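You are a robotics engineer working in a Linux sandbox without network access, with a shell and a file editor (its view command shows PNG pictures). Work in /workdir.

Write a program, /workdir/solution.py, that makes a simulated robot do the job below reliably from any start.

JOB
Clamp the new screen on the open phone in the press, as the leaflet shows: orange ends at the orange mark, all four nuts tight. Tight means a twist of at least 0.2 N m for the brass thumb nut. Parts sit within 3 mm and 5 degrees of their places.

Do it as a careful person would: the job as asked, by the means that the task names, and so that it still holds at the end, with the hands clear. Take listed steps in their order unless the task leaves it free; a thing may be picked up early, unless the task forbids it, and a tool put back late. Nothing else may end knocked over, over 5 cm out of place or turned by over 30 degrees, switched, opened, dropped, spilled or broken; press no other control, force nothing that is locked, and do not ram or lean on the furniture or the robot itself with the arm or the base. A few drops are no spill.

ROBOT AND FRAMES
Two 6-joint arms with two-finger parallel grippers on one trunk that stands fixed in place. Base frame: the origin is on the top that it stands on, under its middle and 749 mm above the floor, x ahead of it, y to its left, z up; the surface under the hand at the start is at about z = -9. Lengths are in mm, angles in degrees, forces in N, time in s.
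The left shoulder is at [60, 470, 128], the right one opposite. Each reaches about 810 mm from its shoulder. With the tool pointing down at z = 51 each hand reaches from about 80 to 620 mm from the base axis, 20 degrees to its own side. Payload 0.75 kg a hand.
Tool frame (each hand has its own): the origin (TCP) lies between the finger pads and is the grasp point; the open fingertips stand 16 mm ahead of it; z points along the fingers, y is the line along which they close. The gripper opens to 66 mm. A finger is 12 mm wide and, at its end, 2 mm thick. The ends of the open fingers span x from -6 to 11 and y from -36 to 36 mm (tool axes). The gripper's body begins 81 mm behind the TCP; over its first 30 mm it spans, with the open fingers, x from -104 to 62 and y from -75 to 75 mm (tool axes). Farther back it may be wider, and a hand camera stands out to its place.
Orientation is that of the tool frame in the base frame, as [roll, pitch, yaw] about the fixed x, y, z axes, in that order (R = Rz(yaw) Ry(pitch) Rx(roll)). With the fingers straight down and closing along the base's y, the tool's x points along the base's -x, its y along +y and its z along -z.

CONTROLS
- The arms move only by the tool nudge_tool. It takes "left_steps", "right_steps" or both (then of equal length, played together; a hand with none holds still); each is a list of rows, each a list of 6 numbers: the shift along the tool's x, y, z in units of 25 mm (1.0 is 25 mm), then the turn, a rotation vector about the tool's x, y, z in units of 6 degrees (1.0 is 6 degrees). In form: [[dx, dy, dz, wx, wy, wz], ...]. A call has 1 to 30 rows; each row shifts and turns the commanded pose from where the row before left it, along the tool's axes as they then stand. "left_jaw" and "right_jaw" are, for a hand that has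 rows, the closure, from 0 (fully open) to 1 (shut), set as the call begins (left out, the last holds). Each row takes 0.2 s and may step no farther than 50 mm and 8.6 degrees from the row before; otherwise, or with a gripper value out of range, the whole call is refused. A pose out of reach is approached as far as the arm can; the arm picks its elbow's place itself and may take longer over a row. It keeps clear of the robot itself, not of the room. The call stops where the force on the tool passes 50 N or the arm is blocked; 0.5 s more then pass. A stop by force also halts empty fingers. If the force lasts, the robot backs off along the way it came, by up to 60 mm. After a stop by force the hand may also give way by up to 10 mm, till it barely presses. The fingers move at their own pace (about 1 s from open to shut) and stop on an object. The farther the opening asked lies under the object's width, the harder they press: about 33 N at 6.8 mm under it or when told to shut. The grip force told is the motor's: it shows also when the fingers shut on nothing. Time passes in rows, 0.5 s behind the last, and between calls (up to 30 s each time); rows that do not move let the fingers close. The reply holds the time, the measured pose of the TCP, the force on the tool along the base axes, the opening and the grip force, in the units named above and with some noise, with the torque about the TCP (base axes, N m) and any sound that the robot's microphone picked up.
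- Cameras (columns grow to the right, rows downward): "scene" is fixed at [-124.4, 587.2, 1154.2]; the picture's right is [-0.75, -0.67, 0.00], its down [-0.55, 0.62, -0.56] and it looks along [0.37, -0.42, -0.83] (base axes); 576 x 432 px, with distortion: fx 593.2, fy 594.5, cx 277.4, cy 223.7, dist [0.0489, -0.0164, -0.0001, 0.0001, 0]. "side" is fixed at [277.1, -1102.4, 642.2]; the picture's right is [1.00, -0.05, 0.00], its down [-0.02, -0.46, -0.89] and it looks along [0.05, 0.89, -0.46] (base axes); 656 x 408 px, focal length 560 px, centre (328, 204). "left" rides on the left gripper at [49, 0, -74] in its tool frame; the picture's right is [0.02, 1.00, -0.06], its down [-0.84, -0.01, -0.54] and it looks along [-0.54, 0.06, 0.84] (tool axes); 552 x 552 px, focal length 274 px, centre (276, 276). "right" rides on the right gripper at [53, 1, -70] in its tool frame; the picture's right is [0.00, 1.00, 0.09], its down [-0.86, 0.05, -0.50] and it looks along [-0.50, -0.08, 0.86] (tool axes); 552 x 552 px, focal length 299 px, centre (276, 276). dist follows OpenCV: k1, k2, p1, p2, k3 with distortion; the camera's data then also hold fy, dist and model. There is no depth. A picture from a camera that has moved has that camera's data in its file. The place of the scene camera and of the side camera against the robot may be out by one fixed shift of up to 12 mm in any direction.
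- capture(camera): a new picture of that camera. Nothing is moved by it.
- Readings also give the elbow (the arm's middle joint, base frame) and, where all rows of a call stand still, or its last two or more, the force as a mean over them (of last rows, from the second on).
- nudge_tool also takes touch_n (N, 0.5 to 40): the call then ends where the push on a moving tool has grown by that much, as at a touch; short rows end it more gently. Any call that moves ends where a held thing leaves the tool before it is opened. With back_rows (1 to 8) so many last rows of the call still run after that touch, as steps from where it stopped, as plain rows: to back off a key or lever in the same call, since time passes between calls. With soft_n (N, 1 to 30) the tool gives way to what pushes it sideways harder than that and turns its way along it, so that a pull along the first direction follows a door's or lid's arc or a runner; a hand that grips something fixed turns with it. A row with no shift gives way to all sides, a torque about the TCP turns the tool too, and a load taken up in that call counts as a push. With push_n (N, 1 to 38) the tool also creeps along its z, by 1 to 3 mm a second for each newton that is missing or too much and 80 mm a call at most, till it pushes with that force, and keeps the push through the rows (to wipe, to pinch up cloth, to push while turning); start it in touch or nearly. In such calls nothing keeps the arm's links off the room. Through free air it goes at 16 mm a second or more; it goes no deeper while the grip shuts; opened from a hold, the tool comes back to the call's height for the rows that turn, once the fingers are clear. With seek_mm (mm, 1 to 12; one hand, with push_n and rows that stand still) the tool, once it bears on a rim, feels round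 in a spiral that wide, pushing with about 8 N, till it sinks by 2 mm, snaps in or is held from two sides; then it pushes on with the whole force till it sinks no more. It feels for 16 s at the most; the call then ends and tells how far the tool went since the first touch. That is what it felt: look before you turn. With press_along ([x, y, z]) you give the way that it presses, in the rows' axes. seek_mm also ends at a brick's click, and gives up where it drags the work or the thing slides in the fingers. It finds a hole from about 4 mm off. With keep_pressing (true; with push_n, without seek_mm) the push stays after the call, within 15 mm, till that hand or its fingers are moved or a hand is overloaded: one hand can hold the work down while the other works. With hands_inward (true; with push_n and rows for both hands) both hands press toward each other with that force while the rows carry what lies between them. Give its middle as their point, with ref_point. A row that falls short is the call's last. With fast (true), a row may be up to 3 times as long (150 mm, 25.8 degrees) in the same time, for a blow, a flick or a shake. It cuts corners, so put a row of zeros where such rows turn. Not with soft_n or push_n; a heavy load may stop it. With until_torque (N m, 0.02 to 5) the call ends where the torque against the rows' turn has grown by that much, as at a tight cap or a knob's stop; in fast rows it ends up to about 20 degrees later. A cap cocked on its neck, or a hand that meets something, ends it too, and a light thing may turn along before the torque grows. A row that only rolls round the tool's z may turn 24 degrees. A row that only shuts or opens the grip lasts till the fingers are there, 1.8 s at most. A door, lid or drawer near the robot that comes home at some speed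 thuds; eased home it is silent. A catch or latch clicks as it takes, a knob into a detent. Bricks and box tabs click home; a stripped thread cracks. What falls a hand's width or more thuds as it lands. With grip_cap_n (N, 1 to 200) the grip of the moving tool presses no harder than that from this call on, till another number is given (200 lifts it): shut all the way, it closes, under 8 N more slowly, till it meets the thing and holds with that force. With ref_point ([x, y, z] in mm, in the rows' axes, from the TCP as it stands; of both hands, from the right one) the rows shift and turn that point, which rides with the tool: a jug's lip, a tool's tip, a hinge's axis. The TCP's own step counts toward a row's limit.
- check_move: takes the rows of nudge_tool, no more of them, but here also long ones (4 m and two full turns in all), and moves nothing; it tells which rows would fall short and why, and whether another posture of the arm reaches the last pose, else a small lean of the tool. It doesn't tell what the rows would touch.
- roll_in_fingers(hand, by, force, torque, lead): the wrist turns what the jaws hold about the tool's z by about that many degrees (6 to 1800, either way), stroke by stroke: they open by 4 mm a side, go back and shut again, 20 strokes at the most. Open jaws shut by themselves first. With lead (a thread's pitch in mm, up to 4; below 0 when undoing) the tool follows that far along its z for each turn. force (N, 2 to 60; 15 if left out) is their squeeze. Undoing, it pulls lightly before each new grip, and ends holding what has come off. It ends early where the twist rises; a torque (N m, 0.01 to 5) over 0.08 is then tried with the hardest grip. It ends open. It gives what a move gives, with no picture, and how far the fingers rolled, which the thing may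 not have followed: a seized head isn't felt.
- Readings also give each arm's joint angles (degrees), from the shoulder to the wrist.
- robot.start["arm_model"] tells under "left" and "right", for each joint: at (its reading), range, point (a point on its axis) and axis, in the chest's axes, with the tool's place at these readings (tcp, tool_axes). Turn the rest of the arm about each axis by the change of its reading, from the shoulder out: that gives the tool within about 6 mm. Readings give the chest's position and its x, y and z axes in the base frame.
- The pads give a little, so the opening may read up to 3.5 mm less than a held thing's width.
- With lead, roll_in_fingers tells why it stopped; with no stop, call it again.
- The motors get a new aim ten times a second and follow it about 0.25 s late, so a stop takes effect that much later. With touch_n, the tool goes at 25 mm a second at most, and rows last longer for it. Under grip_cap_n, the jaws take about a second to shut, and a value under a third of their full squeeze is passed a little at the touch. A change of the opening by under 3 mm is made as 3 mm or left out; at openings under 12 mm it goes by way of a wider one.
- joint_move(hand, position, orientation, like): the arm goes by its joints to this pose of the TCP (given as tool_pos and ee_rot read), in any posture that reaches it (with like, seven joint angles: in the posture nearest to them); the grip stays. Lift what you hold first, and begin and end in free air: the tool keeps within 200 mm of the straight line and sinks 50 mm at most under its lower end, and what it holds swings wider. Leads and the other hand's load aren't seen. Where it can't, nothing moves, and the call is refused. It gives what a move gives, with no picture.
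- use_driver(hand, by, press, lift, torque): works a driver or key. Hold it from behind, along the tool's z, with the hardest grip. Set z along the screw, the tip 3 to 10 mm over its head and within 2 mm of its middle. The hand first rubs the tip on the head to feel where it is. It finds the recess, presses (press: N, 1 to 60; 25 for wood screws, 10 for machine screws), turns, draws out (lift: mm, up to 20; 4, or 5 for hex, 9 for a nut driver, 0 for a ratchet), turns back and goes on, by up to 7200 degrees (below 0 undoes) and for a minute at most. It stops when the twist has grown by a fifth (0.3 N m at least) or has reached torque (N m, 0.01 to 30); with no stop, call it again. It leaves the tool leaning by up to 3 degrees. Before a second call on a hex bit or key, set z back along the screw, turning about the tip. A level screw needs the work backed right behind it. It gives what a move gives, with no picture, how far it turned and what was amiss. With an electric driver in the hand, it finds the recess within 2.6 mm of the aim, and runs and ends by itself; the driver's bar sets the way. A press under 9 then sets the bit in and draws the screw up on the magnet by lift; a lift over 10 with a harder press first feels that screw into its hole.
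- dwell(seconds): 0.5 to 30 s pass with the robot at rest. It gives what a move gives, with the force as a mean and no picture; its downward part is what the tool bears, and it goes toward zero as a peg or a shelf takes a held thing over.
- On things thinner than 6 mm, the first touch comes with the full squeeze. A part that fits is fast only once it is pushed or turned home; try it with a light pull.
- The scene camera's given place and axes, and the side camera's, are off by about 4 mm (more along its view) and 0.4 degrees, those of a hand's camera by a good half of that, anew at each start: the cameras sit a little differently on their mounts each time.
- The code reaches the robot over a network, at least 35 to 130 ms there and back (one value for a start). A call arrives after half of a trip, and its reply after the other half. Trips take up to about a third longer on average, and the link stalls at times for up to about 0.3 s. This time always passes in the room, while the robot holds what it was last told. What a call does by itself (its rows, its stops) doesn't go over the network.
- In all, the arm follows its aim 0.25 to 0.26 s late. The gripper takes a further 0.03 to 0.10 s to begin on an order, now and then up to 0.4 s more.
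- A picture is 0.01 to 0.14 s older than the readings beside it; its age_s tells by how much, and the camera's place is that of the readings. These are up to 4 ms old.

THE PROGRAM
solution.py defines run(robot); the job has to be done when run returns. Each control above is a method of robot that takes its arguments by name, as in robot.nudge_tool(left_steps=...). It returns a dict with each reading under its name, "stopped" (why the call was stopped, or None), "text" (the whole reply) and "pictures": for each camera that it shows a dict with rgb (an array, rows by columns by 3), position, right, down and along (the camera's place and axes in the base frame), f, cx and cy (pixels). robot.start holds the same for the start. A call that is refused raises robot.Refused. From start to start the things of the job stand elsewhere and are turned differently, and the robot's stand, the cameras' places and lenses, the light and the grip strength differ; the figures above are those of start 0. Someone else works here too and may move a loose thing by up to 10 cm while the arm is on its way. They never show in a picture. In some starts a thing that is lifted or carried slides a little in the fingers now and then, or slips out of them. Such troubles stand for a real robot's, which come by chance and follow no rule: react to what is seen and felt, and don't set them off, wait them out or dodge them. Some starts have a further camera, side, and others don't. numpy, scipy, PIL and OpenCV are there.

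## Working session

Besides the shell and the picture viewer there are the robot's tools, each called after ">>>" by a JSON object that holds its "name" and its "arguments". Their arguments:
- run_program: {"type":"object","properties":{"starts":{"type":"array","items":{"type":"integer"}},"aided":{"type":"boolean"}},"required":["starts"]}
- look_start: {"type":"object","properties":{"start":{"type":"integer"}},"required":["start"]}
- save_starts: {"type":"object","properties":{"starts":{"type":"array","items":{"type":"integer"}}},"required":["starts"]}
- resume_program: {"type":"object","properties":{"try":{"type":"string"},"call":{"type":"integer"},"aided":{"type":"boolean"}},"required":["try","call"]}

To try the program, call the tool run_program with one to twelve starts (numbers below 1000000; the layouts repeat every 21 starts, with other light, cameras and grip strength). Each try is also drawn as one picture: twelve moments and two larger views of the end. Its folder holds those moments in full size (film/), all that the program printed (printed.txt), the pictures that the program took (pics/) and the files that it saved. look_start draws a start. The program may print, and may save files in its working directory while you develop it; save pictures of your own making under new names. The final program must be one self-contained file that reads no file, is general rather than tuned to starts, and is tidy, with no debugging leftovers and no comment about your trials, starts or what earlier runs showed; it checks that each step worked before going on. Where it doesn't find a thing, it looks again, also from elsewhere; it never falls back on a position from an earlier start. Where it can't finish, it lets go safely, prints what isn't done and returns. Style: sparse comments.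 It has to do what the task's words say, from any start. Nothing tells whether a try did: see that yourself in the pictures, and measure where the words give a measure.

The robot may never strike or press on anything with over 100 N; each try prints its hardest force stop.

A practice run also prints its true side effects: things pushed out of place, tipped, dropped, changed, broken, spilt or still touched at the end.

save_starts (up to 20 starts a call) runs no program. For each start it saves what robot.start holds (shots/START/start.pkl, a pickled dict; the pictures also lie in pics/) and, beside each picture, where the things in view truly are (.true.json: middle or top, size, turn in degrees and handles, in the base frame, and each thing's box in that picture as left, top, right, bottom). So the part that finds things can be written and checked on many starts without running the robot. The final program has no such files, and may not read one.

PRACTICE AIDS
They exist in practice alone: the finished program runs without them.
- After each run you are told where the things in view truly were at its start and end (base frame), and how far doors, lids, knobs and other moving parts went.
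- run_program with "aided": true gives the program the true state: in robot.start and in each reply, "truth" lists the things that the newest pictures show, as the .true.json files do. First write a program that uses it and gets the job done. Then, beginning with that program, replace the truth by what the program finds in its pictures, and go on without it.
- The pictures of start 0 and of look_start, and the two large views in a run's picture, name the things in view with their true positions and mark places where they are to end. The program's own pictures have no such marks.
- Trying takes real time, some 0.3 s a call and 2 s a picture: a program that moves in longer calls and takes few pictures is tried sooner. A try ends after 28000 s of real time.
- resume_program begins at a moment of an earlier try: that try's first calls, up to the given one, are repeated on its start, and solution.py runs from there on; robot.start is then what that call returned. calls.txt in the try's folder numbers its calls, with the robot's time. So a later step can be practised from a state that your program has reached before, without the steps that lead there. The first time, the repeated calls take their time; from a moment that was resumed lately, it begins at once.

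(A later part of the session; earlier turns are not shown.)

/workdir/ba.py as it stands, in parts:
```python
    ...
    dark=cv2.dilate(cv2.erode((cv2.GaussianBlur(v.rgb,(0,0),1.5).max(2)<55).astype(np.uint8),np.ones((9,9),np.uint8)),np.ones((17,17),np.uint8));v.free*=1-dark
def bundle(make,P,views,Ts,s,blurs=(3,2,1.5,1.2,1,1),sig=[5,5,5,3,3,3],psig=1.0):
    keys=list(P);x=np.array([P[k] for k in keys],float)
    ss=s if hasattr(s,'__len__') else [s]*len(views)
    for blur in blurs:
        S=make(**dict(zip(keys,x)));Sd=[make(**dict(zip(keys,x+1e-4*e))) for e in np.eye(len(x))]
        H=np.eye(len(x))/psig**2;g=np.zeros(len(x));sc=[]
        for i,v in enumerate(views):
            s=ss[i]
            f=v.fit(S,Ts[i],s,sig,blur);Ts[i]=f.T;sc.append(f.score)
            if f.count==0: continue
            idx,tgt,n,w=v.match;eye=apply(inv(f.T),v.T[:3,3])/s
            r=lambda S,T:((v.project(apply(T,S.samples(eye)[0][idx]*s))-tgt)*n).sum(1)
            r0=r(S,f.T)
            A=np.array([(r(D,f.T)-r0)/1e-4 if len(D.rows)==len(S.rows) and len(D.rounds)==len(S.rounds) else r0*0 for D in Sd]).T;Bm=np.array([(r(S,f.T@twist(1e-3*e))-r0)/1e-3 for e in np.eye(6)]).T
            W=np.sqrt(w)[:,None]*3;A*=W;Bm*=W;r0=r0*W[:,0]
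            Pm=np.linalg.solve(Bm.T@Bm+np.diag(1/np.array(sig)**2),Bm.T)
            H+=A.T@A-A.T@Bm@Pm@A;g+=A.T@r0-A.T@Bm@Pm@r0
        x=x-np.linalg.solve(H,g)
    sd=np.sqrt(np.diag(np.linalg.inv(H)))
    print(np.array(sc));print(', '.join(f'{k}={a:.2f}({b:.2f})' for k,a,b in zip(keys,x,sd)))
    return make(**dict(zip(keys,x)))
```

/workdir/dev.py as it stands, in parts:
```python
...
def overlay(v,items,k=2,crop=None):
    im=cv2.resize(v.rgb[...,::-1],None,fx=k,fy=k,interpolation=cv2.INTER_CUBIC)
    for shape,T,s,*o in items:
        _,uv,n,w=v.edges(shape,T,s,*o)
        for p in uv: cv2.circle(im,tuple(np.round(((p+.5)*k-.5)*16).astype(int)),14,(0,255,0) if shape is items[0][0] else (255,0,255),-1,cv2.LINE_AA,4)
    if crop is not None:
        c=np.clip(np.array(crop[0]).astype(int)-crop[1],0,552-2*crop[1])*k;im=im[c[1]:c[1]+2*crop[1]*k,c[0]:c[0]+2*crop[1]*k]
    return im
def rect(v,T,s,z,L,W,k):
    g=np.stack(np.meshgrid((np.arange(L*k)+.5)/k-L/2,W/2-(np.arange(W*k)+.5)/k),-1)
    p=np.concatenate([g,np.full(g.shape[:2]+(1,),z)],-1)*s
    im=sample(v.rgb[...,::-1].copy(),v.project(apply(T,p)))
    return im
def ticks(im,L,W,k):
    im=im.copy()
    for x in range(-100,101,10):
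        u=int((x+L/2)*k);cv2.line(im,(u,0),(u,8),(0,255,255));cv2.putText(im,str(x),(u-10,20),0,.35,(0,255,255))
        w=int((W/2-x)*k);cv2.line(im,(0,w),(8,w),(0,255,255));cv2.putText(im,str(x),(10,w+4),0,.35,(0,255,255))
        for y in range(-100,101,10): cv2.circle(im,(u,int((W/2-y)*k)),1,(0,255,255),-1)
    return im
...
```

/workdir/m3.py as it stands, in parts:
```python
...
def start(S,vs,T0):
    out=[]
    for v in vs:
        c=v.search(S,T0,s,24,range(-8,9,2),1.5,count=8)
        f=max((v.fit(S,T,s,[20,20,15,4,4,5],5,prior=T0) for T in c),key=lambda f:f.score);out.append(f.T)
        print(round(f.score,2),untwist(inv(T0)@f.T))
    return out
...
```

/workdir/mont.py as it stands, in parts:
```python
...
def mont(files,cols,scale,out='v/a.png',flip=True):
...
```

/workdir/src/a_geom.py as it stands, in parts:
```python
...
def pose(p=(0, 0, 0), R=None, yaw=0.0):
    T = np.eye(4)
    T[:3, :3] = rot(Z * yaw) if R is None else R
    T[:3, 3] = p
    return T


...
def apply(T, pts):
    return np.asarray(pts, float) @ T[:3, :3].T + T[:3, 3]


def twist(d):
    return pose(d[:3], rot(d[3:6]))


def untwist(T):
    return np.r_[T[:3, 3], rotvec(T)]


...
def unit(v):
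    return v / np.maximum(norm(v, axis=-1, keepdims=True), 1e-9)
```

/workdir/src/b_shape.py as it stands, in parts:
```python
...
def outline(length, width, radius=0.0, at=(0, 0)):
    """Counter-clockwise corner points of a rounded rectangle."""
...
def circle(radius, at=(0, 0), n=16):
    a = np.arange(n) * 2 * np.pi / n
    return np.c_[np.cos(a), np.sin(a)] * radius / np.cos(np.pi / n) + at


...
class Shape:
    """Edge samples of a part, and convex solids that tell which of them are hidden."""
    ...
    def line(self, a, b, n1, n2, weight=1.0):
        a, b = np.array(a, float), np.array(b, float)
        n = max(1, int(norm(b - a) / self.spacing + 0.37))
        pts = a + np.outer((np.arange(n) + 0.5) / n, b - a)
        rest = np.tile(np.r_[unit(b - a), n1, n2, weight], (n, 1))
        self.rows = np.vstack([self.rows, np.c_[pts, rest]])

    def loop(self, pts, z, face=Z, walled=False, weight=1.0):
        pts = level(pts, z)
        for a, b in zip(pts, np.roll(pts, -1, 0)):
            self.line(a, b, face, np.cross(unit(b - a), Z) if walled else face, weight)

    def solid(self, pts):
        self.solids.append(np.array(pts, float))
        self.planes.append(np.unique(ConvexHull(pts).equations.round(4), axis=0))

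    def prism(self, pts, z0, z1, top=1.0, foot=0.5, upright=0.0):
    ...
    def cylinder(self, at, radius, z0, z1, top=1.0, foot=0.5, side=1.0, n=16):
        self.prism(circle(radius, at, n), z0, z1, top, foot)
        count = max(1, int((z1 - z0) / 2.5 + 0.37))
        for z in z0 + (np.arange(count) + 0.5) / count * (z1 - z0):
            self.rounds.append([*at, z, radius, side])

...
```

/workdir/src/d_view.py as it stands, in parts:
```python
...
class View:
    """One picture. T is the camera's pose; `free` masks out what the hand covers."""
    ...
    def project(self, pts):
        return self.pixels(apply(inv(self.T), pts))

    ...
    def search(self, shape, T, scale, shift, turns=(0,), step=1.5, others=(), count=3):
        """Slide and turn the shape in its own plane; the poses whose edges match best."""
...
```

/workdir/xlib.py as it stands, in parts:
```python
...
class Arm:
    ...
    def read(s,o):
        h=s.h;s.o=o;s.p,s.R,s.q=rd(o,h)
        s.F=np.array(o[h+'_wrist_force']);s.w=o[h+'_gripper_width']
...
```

View /workdir/v/a.png

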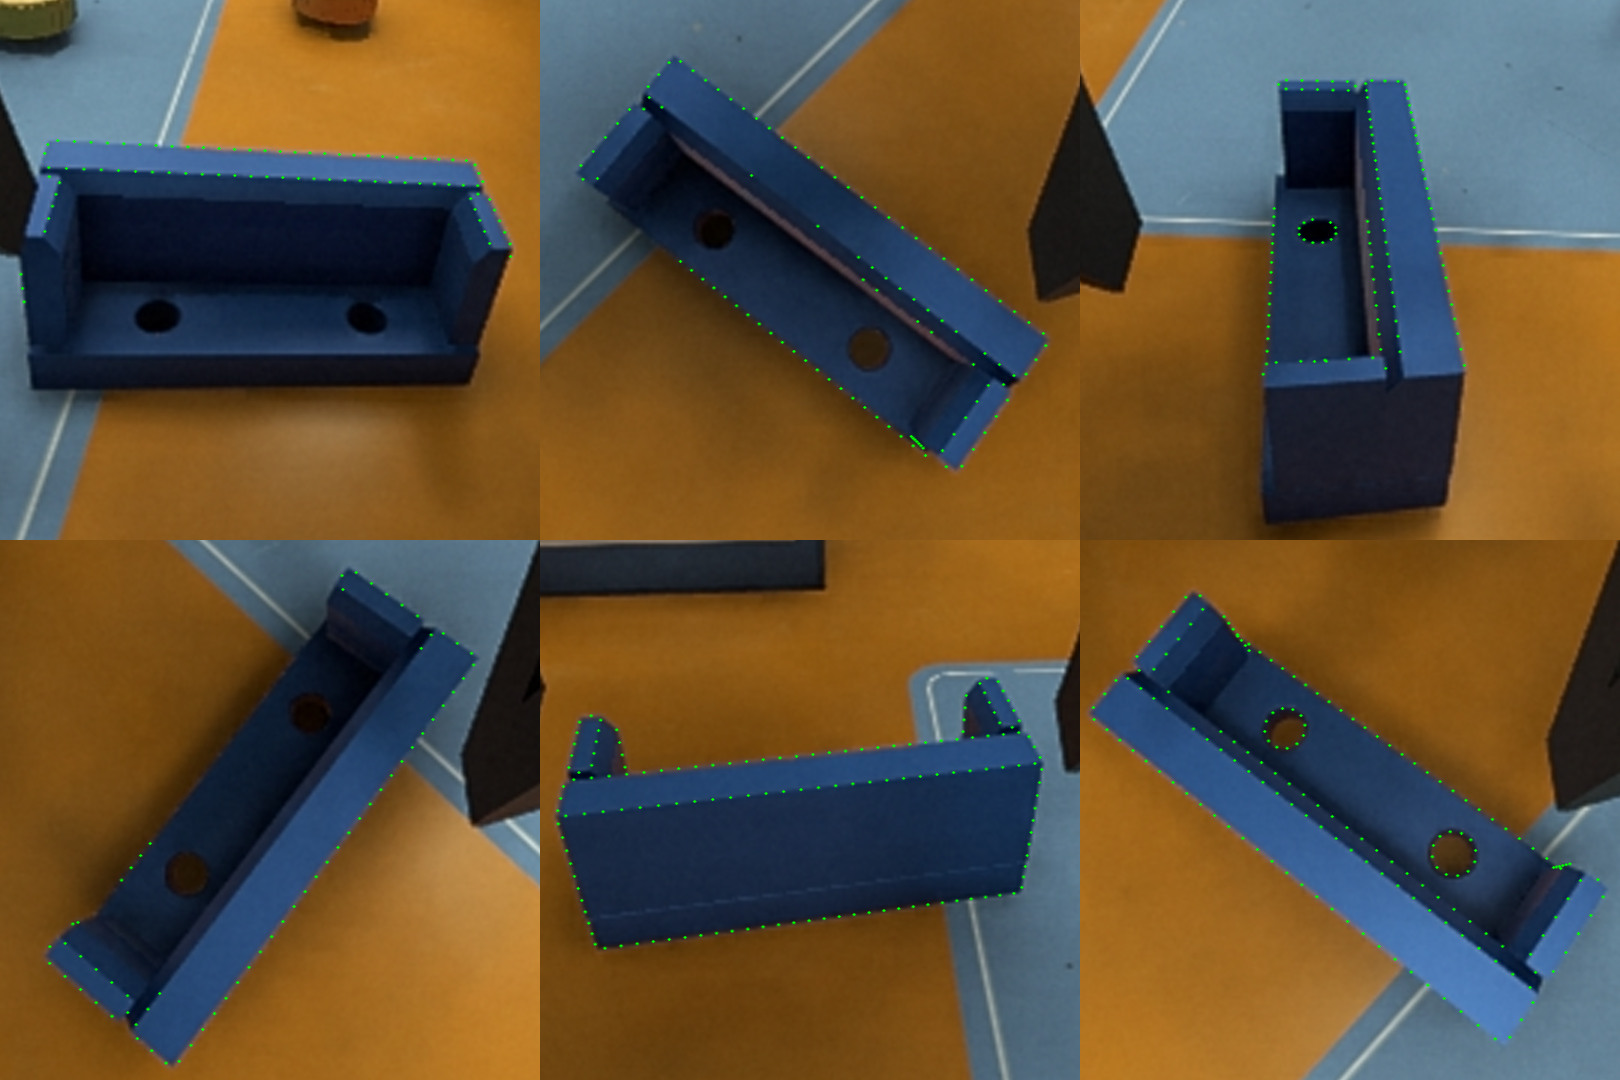

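```bash
cd /workdir; cat > m4.py <<'E'
from ba import *
def tool(o,h): return pose(o[h+'_tool_pos'],Rotation.from_euler('xyz',o[h+'_ee_rot'],degrees=True).as_matrix())
def load():
    V=[]
    for s in range(40):
        d=pickle.load(open(f'shots/{s}/start.pkl','rb'))
        for h in('left','right'):
            v=View(d['pictures'][h]);v.T=inv(tool(d,h))@v.T;V.append(v)
    return V
if __name__=='__main__':
  V=load();out=[]
  for T in(pose([0,33,0],np.array([X,-Z,Y]).T),pose([0,-33,0],np.array([X,-Z,Y]).T),pose([6,0,16],np.array([Y,unit(np.array([.3,0,-1])),X]).T)):
    acc=[]
    for v in V:
        r=rect(v,T,1,0,140,140,5)[:480].astype(np.float32);r[r.sum(2)==0]=np.nan;acc.append(r)
    out.append(ticks((np.nan_to_num(np.nanmean(acc,0))/255)**.5*255,140,140,5).astype(np.uint8))
  cv2.imwrite('v/a.png',np.hstack([out[0][:,:560],out[1][:,:560],out[2]]))
E
python3 m4.py 2>&1 | grep -v -i warn
```

```text
  out.append(ticks((np.nan_to_num(np.nanmean(acc,0))/255)**.5*255,140,140,5).astype(np.uint8))
```

View /workdir/v/a.png

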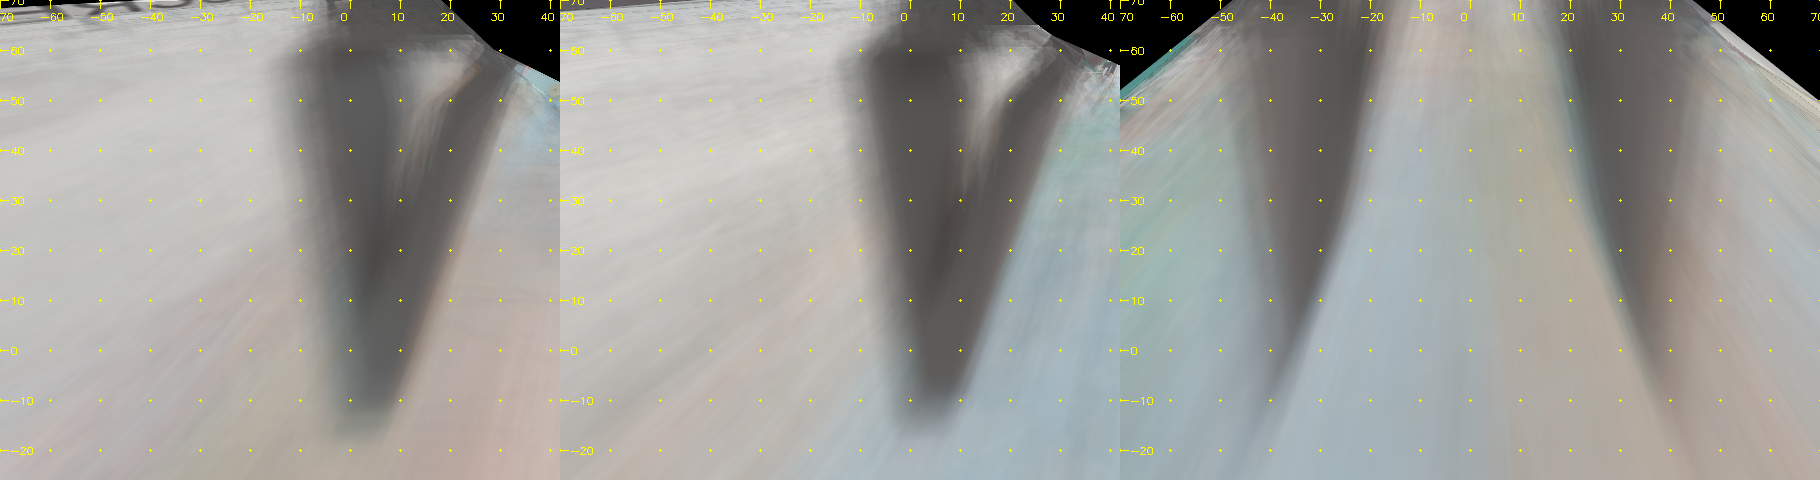

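```bash
cd /workdir; python3 - <<'E'
s=open('ba.py').read()
s=s.replace("psig=1.0):","psig=1.0,prior=None):").replace("sig,blur);Ts[i]","sig,blur,prior=prior);Ts[i]")
s=s.replace("g+=A.T@r0-A.T@Bm@Pm@r0","g+=A.T@r0-A.T@Bm@Pm@r0\n            if prior is not None: K=np.diag(1/np.array(sig)**2);g-=A.T@Bm@np.linalg.solve(Bm.T@Bm+K,K@untwist(inv(prior)@f.T))")
s=s.replace("print(np.array(sc));","print(np.array(sc[:24]));")
open('ba.py','w').write(s)
E
cat > m5.py <<'E'
from m4 import *
V=load()
def fing(g,xa,xb,zt,xc,yc,xd,yd,t,xe,ye):
    F=Shape(2)
    for a in(-1,1):
        m=np.array([1,a,1])
        A,B,C,D,B2,E=np.array([[xa,g,zt],[xb,g,zt],[xc,yc,-40],[xd,yd,-30],[xb,g+t,zt],[xe,ye,-30]])*m
        n=unit(np.array([50,0,-73])-B)
        F.line(A,B,n,n,3);F.line(A,C,n,n);F.line(B,D,n,n,.3);F.line(B2,E,n,n);F.line(B,B2,n,n,2)
    return F
P=dict(g=33,xa=-3,xb=7,zt=16,xc=-10,yc=33,xd=18,yd=33,t=2,xe=18,ye=44)
Ts=[np.eye(4) for v in V]
F=bundle(fing,P,V,Ts,1,(10,8,6,4,3,2,2,1.5,1.5,1,1,1,1,1),[1.5,1.5,1.5,.2,.2,.2],2,np.eye(4))
D=np.array([untwist(T) for T in Ts]);print(D.mean(0),D.std(0),np.abs(D).max(0))
mont([overlay(v,[(F,T,1)],1)[150:] for v,T in zip(V[:6],Ts)],3,1)
E
python3 m5.py
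```

```text
[0.88 0.9  0.94 0.47 0.9  0.87 0.86 0.88 0.92 0.79 0.92 0.87 0.93 0.93 0.96 0.89 0.92 0.87 0.88 0.89 0.94 0.9  0.92 0.9 ]
g=26.40(0.35), xa=9.00(0.56), xb=16.92(0.46), zt=-3.16(0.94), xc=-3.39(0.87), yc=29.62(0.44), xd=22.11(0.30), yd=29.23(0.46), t=1.21(0.04), xe=22.47(0.29), ye=38.98(0.78)
[ 0.   -0.21 -0.01 -0.    0.    0.01] [1.67 1.67 1.84 0.06 0.03 0.09] [3.96 3.81 4.49 0.21 0.07 0.35]
```

View /workdir/v/a.png

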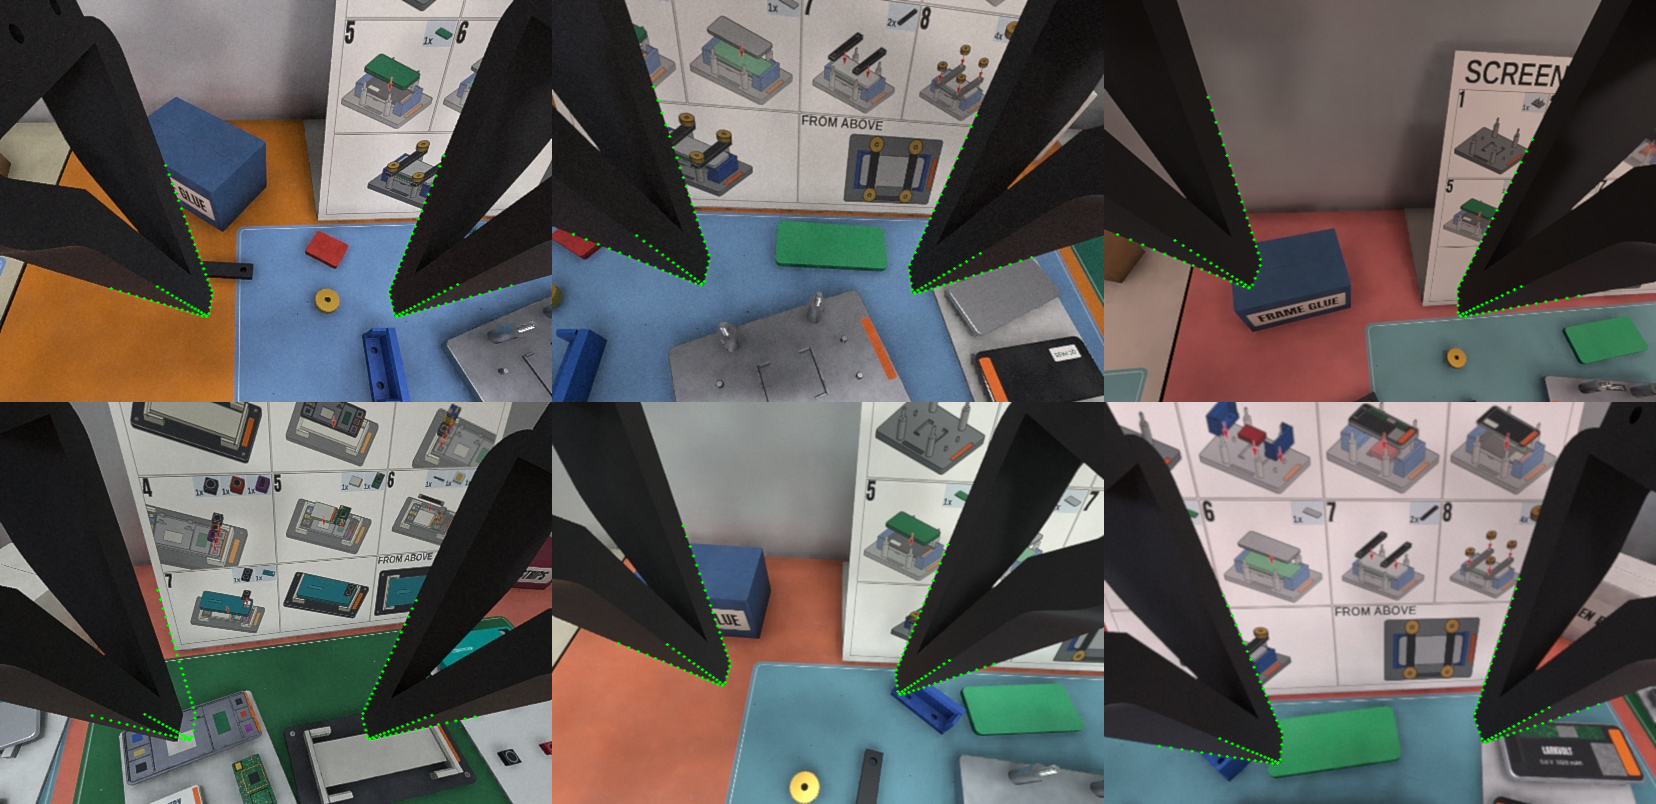

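```bash
cd /workdir; sed -i 's/def fing(g,xa,xb,zt,xc,yc,xd,yd,t,xe,ye):/def fing(xa,xb,zt,xc,xd,t,ye):\n    g=yc=yd=33;xe=xd/; s/^P=dict.*/P=dict(xa=-3,xb=7,zt=16,xc=-10,xd=18,t=2,ye=44)/; s/^mont.*//; s/,2,np.eye(4))/,4,np.eye(4))/' m5.py; python3 m5.py
cat > m6.py <<'E'
from ba import *
from m4 import tool
LOG=[l for l in pickle.load(open('runs/005_start12/log.pkl','rb')) if l['kind']=='pic']
s=1.063
V=[View(l['pic']) for l in LOG]
def fm(v,To):
    for a in(-1,1):
        p=np.array([[-4,31,18],[9,31,18],[9,37,18],[-16,31,-55],[25,31,-45],[25,50,-45]])*[1,a,1]
        cv2.fillConvexPoly(v.free,cv2.convexHull(v.project(apply(To,p)).astype(np.int32)),0)
for v,l in zip(V,LOG): fm(v,tool(l['o'],l['h']))
V0=[View(o['pictures']['left']) for o in pickle.load(open('runs/003_start0/log.pkl','rb'))[6:]]
def start(S,vs,T0,s=s):
    out=[]
    for v in vs:
        c=v.search(S,T0,s,28,range(-8,9,2),1.5,count=8)
        f=max((v.fit(S,T,s,[20,20,15,4,4,5],5,prior=T0) for T in c),key=lambda f:f.score);out.append(f.T)
    return out
def nest(x0,h,fl,bw,bt,ch,sw,st,sx,hx,hr,sb,w):
    N=Shape(2.5);x1=12.5;sh=h
    N.prism(outline(x1-x0,2*w,0,((x0+x1)/2,0)),0,fl,top=0,foot=.7,upright=1)
    N.line([x0,-w,fl],[x0,w,fl],Z,-X,.7)
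    N.solid([[x,y,z] for y in(-w,w) for x,z in[(x1,fl),(x1,h),(bt,h),(bw,ch),(bw,fl)]])
    N.loop(outline(x1-bt,2*w,0,((x1+bt)/2,0)),h,Z,True)
    N.line([bw,-sw,ch],[bw,sw,ch],-X,unit(Z-X),.3);N.line([bw,-sw,fl],[bw,sw,fl],-X,-X,.3)
    for a in(-1,1):
        N.solid([[x,a*y,z] for x in(sx,sb) for y,z in[(w,fl),(w,sh),(st,sh),(sw,ch),(sw,fl)]])
        N.loop(outline(sb-sx,w-st,0,((sb+sx)/2,a*(w+st)/2)),sh,Z,True)
        N.line([x1,a*w,fl],[x1,a*w,h],X,a*Y);N.line([sx,a*w,fl],[sx,a*w,sh],-X,a*Y);N.line([sx,a*sw,fl],[sx,a*sw,ch],-X,-a*Y,.5)
        N.loop(circle(hr,(hx,17*a),12),fl,weight=.7)
    return N
ims=[]
def go(make,P,vs,Ts,ss,show,r=90,psig=1):
    N=bundle(make,P,vs,Ts,ss,(4,3,3,2,2,1.5,1,1,1),psig=psig)
    ss=ss if hasattr(ss,'__len__') else [ss]*len(vs)
    for i in show: ims.append(cv2.resize(overlay(vs[i],[(N,Ts[i],ss[i])],max(2,round(220/r)),(vs[i].project(apply(Ts[i],Z*8)),r)),(440,440),interpolation=cv2.INTER_AREA))
P=dict(x0=-12.5,h=29,fl=7,bw=3,bt=5,ch=25,sw=29.6,st=31.6,sx=-11,hx=-4.5,hr=3.3,sb=3,w=35)
go(nest,P,V[23:29]+V0[:3],start(nest(**P),V[23:29],pose([391,354,4],yaw=-170))+start(nest(**P),V0[:3],pose([338,141,0],yaw=-86),1),[s]*6+[1]*3,[0])
def phone(W,cr,sx,sl,sw):
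    B=Shape(3);B.prism(outline(123.4,W,cr),0,6.7);B.loop(outline(sl,sw,1.5,(sx,0)),7);return B
P=dict(W=57.4,cr=7,sx=53,sl=10,sw=46)
go(phone,P,V[14:16],start(phone(**P),V[14:16],pose([434,-217,10],yaw=104)),s,[0,1],150)
def screen(W,cr,sx,sl,sw):
    B=Shape(3);B.prism(outline(124,W,cr),0,2.6);B.loop(outline(sl,sw,1.5,(sx,0)),2.6);return B
go(screen,P,V[16:18],start(screen(**P),V[16:18],pose([353,-229,10],yaw=-77)),s,[0,1],150)
def plate(W,cr,h):
    B=Shape(3);B.prism(outline(123,W,cr),0,h);return B
P=dict(W=57,cr=7,h=6)
go(plate,P,V[18:20],start(plate(**P),V[18:20],pose([272,-255,10],yaw=92)),s,[0,1],150)
def bar(L,W,h,hr):
    B=Shape(2);B.prism(outline(W,L),0,h,upright=1)
    for a in(-47,47): B.loop(circle(hr,(0,a)),h)
    return B
P=dict(L=116,W=18,h=9,hr=4.3)
go(bar,P,V[30:31]+V0[5:],start(bar(**P),V[30:31],pose([99,319,4],yaw=-23))+start(bar(**P),V0[5:],pose([441,337,0],yaw=180),1),[s,1],[0,1],130)
def nut(r,rt,hr,z0,z1):
    B=Shape(2);B.cylinder((0,0),r,z0,z1,top=.5,n=24);B.loop(circle(rt,n=24),14);B.loop(circle(hr),14);return B
P=dict(r=13.5,rt=12.5,hr=3.3,z0=3,z1=13)
go(nut,P,V[31:33]+V0[3:4],start(nut(**P),V[31:33],pose([244,359,4]))+start(nut(**P),V0[3:4],pose([406,194,0]),1),[s,s,1],[0,1],45,.3)
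mont(ims,4,1)
E
python3 m6.py
```

```text
[0.87 0.85 0.83 0.36 0.84 0.69 0.87 0.87 0.88 0.76 0.83 0.84 0.86 0.77 0.91 0.86 0.85 0.76 0.84 0.69 0.92 0.88 0.85 0.89]
xa=-1.28(0.17), xb=8.64(0.17), zt=14.50(0.17), xc=-10.17(0.17), xd=19.91(0.17), t=1.38(0.04), ye=46.85(0.06)
[ 0.02 -0.21 -0.05 -0.    0.01  0.01] [1.89 1.46 2.14 0.25 0.15 0.1 ] [4.24 3.69 5.09 0.55 0.36 0.35]
[0.9  0.83 0.85 0.88 0.91 0.89 0.8  0.85 0.77]
x0=-12.48(0.09), h=29.00(0.13), fl=7.64(0.11), bw=3.04(0.06), bt=5.12(0.04), ch=25.64(0.18), sw=29.75(0.11), st=31.73(0.09), sx=-10.64(0.08), hx=-4.56(0.09), hr=3.40(0.03), sb=3.21(0.09), w=35.04(0.10)
[0.6  0.42]
W=57.92(0.22), cr=6.05(0.32), sx=53.73(0.16), sl=11.71(0.18), sw=48.58(0.28)
[0.75 0.5 ]
W=57.99(0.25), cr=8.05(0.25), sx=53.48(0.07), sl=9.93(0.08), sw=45.78(0.28)
[0.88 0.47]
W=56.93(0.19), cr=6.57(0.23), h=6.27(0.16)
[0.81 0.65]
L=116.27(0.27), W=18.08(0.07), h=8.95(0.96), hr=3.77(0.06)
[0.85 0.76 0.75]
r=12.30(0.17), rt=12.31(0.17), hr=3.05(0.06), z0=0.87(0.24), z1=14.02(0.13)
```

View /workdir/v/a.png

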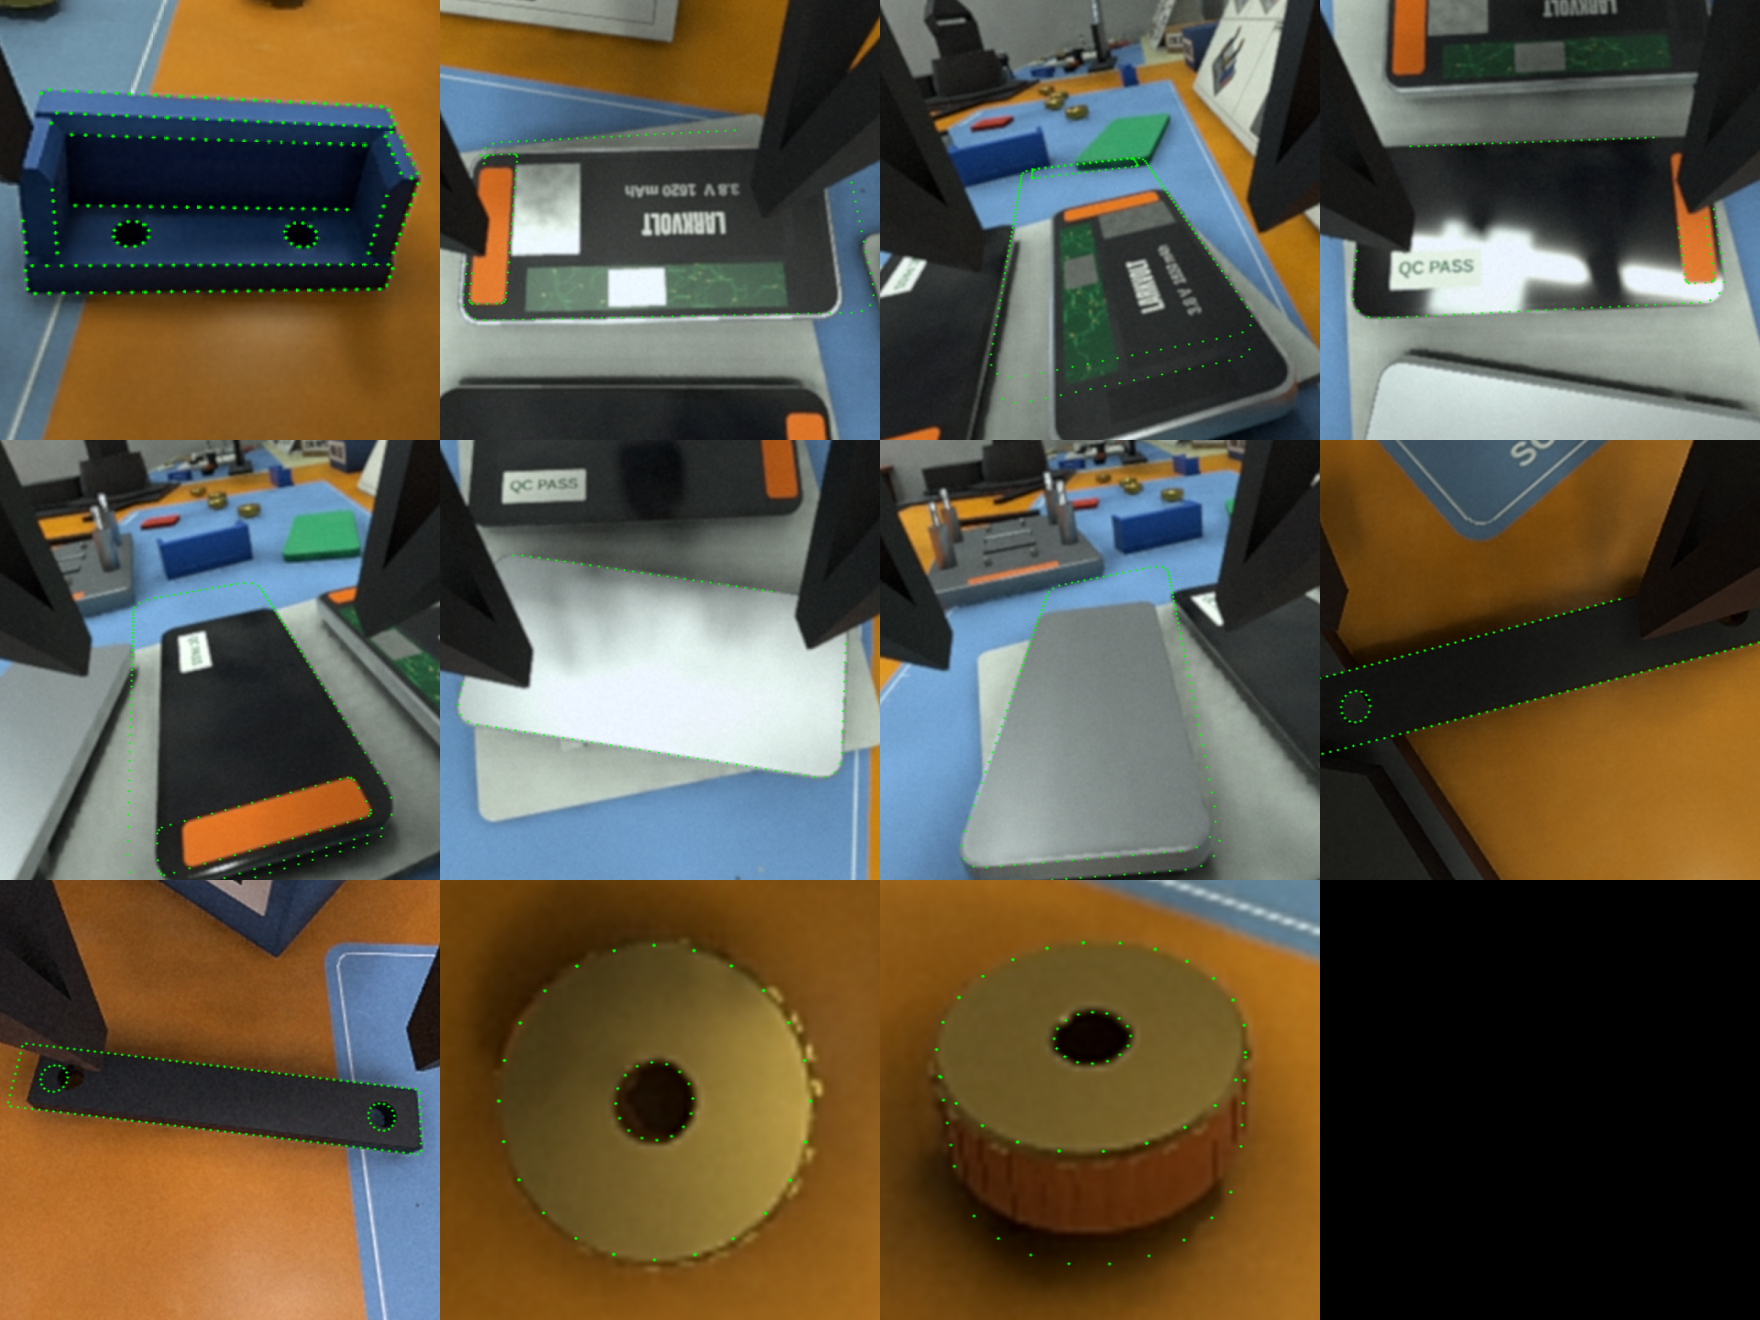

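```bash
cd /workdir; sed -i 's/def fing(xa,xb,zt,xc,xd,t,ye):/def fing(xa,xb,zt,xc,xd,t,ye,yc):/; s/g=yc=yd=33/g=yd=33/; s/ye=44)/ye=46,yc=33)/' m5.py; python3 m5.py | tail -2
cat > src/c_kin.py <<'E'
# ---------------------------------------------------------------- arm kinematics

UPPER_ARM, FOREARM, HAND = np.array([59.55, 0.0, 300.0]), 300.05, 199.7
LOW = np.array([-170, -100, 19, -170, -100, -171.0])
HIGH = np.array([170, 68, 176, 170, 123, 171.0])
TOOL_AXES = np.array([[0, 0, 1], [0, 1, 0], [-1, 0, 0.0]])
POINT_DOWN = np.diag([-1.0, 1, -1])


def tool_down(p, yaw, pitch=0.0):
    """Fingers down, the camera looking toward yaw; pitch leans the fingers that way too."""
    return pose(p, rot(Z * yaw) @ rot(-Y * pitch) @ POINT_DOWN)


class Chain:
    def __init__(self, shoulder, sign):
        self.shoulder, self.sign = np.array(shoulder, float), sign

    def frames(self, q):
        """The tool pose, and a point and the direction of each joint's axis."""
        s, R, p = self.sign, np.eye(3), self.shoulder
        points, axes = [], []
        links = [0 * X, UPPER_ARM, FOREARM * X, 0 * X, 0 * X, HAND * X]
        for axis, angle, link in zip([s * Z, Y, Y, s * X, Y, s * X], q - 90 * np.eye(6)[2], links):
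            points.append(p)
            axes.append(R @ axis)
            R = R @ rot(axis * angle)
            p = p + R @ link
        return pose(p, R @ TOOL_AXES), np.array(points), np.array(axes)

    def forward(self, q):
        return self.frames(q)[0]

    def inverse(self, T):
        w = T[:3, 3] - HAND * T[:3, 2] - self.shoulder
        upper, bend = norm(UPPER_ARM), np.arctan2(UPPER_ARM[0], UPPER_ARM[2])
        c = (w @ w - upper ** 2 - FOREARM ** 2) / (2 * upper * FOREARM)
        elbow = np.arccos(np.clip(c, -1, 1))
        waist = np.arctan2(w[1], w[0])
        lean = np.arctan2(norm(w[:2]), w[2]) - np.arctan2(FOREARM * np.sin(elbow), upper + FOREARM * np.cos(elbow))
        M = (rot(Z * waist / DEG) @ rot(Y * ((lean + elbow) / DEG - 90))).T @ T[:3, :3] @ TOOL_AXES.T
        wrist = np.arctan2(M[1, 0], -M[2, 0]), np.arccos(np.clip(M[0, 0], -1, 1)), np.arctan2(M[0, 1], M[0, 2])
        s = self.sign
        return np.degrees([s * waist, lean - bend, elbow + bend, s * wrist[0], wrist[1], s * wrist[2]])


E
cat > m7.py <<'E'
from ba import *
from m4 import tool
LOG=[l for l in pickle.load(open('runs/005_start12/log.pkl','rb')) if l['kind']=='pic'][:14]
Ts=pickle.load(open('m3.pkl','rb'))[:14]
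ch=Chain([60,-470,128],1)
Q=[np.delete(l['o']['right_joint angles'],2) for l in LOG]
Tr=[tool(l['o'],'right') for l in LOG];C=[View(l['pic']).T for l in LOG]
Xs=[inv(a)@b for a,b in zip(Tr,C)];print('handeye spread',np.std([untwist(inv(Xs[0])@x) for x in Xs],0))
Q=[ch.inverse(c@inv(Xs[0])) for c in C]
obs=[inv(c)@T for c,T in zip(C,Ts)]
T0=pose([178,-32,-8],yaw=-72)
def res(x,pr=False):
    r=[]
    for q,o in zip(Q,obs):
        o=o.copy();o[:3,3]*=1+x[18]/100
        r.append(untwist(inv(T0@twist(x[12:18]))@ch.forward(q+x[:6])@twist(x[6:12])@Xs[0]@o))
    r=np.array(r)
    if pr: print(np.c_[r,Q].round(1),r.std(0))
    return np.r_[(r/[.5,.5,.5,.2,.2,.2]).ravel(),x/sg]
for sg in(np.r_[[3]*6,[2]*3,[.3]*3,.3,.3,.3,.01,.01,.3,.3],np.r_[[3]*6,[5]*3,[5]*3,.3,.3,.3,.01,.01,.3,.3],np.r_[[3]*6,[5]*3,[5]*3,30,30,30,3,3,3,.3]):
    x=least_squares(res,np.zeros(19)).x;print(x,(res(x)[:84].reshape(-1,6)*[.5,.5,.5,.2,.2,.2]).std(0))
res(x,True)
E
python3 m7.py
```

```text
xa=-1.28(0.17), xb=8.65(0.17), zt=14.49(0.17), xc=-14.32(0.23), xd=19.89(0.17), t=1.35(0.04), ye=46.95(0.06), yc=35.10(0.08)
[ 0.01 -0.2  -0.04  0.    0.01  0.01] [1.9  1.45 2.17 0.18 0.13 0.12] [4.31 3.68 5.12 0.41 0.34 0.4 ]
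handeye spread [0.16 0.14 0.15 0.03 0.04 0.03]
[-1.69 -0.44  0.48  2.05  1.73 -0.43 -2.51  0.97  4.36 -0.02  0.19 -0.   -0.14 -0.02  0.09 -0.   -0.   -0.69  0.17] [0.12 0.18 0.3  0.13 0.17 0.13]
[-1.69 -0.45  0.47  2.05  1.73 -0.11 -2.65  0.99  4.74 -0.02  0.19 -0.32 -0.13 -0.02  0.07 -0.   -0.   -0.69  0.02] [0.12 0.17 0.3  0.13 0.17 0.13]
[-0.63  0.13  0.15  2.31  2.    0.01 -2.64  1.21  3.66 -0.03  0.21  0.01 -4.86 -8.42 -1.71 -0.52 -0.33 -0.14  0.  ] [0.12 0.2  0.18 0.12 0.14 0.1 ]
[[  -0.1   -0.    -0.1   -0.2   -0.    -0.1   71.9   13.9   93.1    7.7   61.7  149.1]
 [   0.    -0.1   -0.1   -0.1    0.2   -0.1   78.8   41.    53.    -5.4  101.4  158.4]
 [   0.    -0.3   -0.2   -0.1   -0.1   -0.    69.3   20.2   84.2   15.2   75.9   95.7]
 [   0.2    0.2   -0.2    0.2   -0.    -0.1   85.4   28.1   75.1  -13.3   84.8  117.3]
 [   0.1   -0.     0.     0.1    0.1    0.    70.6   27.6   73.1   11.2   91.3   50. ]
 [  -0.    -0.2    0.3    0.1    0.1    0.2   85.5   14.5   97.3  -14.9   64.4   71.4]
 [   0.1   -0.1    0.1   -0.1    0.1    0.    74.7   30.5   66.4    1.1   99.4    4.9]
 [  -0.2    0.     0.3   -0.    -0.4    0.1   75.8    6.3  108.4   -1.8   52.2    6.9]
 [  -0.2   -0.1    0.1   -0.     0.2   -0.    78.5   27.5   71.3   -9.8   93.8  -40.6]
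 [  -0.2    0.    -0.2   -0.1   -0.1    0.    65.5   12.1  100.7   13.9   60.9  -60.6]
 [   0.    -0.1   -0.2   -0.1    0.1   -0.    80.5   20.4   82.6  -15.    79.2  -85.8]
 [  -0.     0.2    0.1    0.    -0.     0.1   63.8   25.3   79.9   14.2   80.9 -109.3]
 [   0.1   -0.1   -0.1   -0.1   -0.1    0.    78.5   14.9   91.8  -10.4   63.9 -137.1]
 [   0.     0.5    0.3    0.2    0.1   -0.2   69.5   39.1   56.6    7.    98.7 -150.2]] [0.12 0.2  0.18 0.12 0.14 0.1 ]
```

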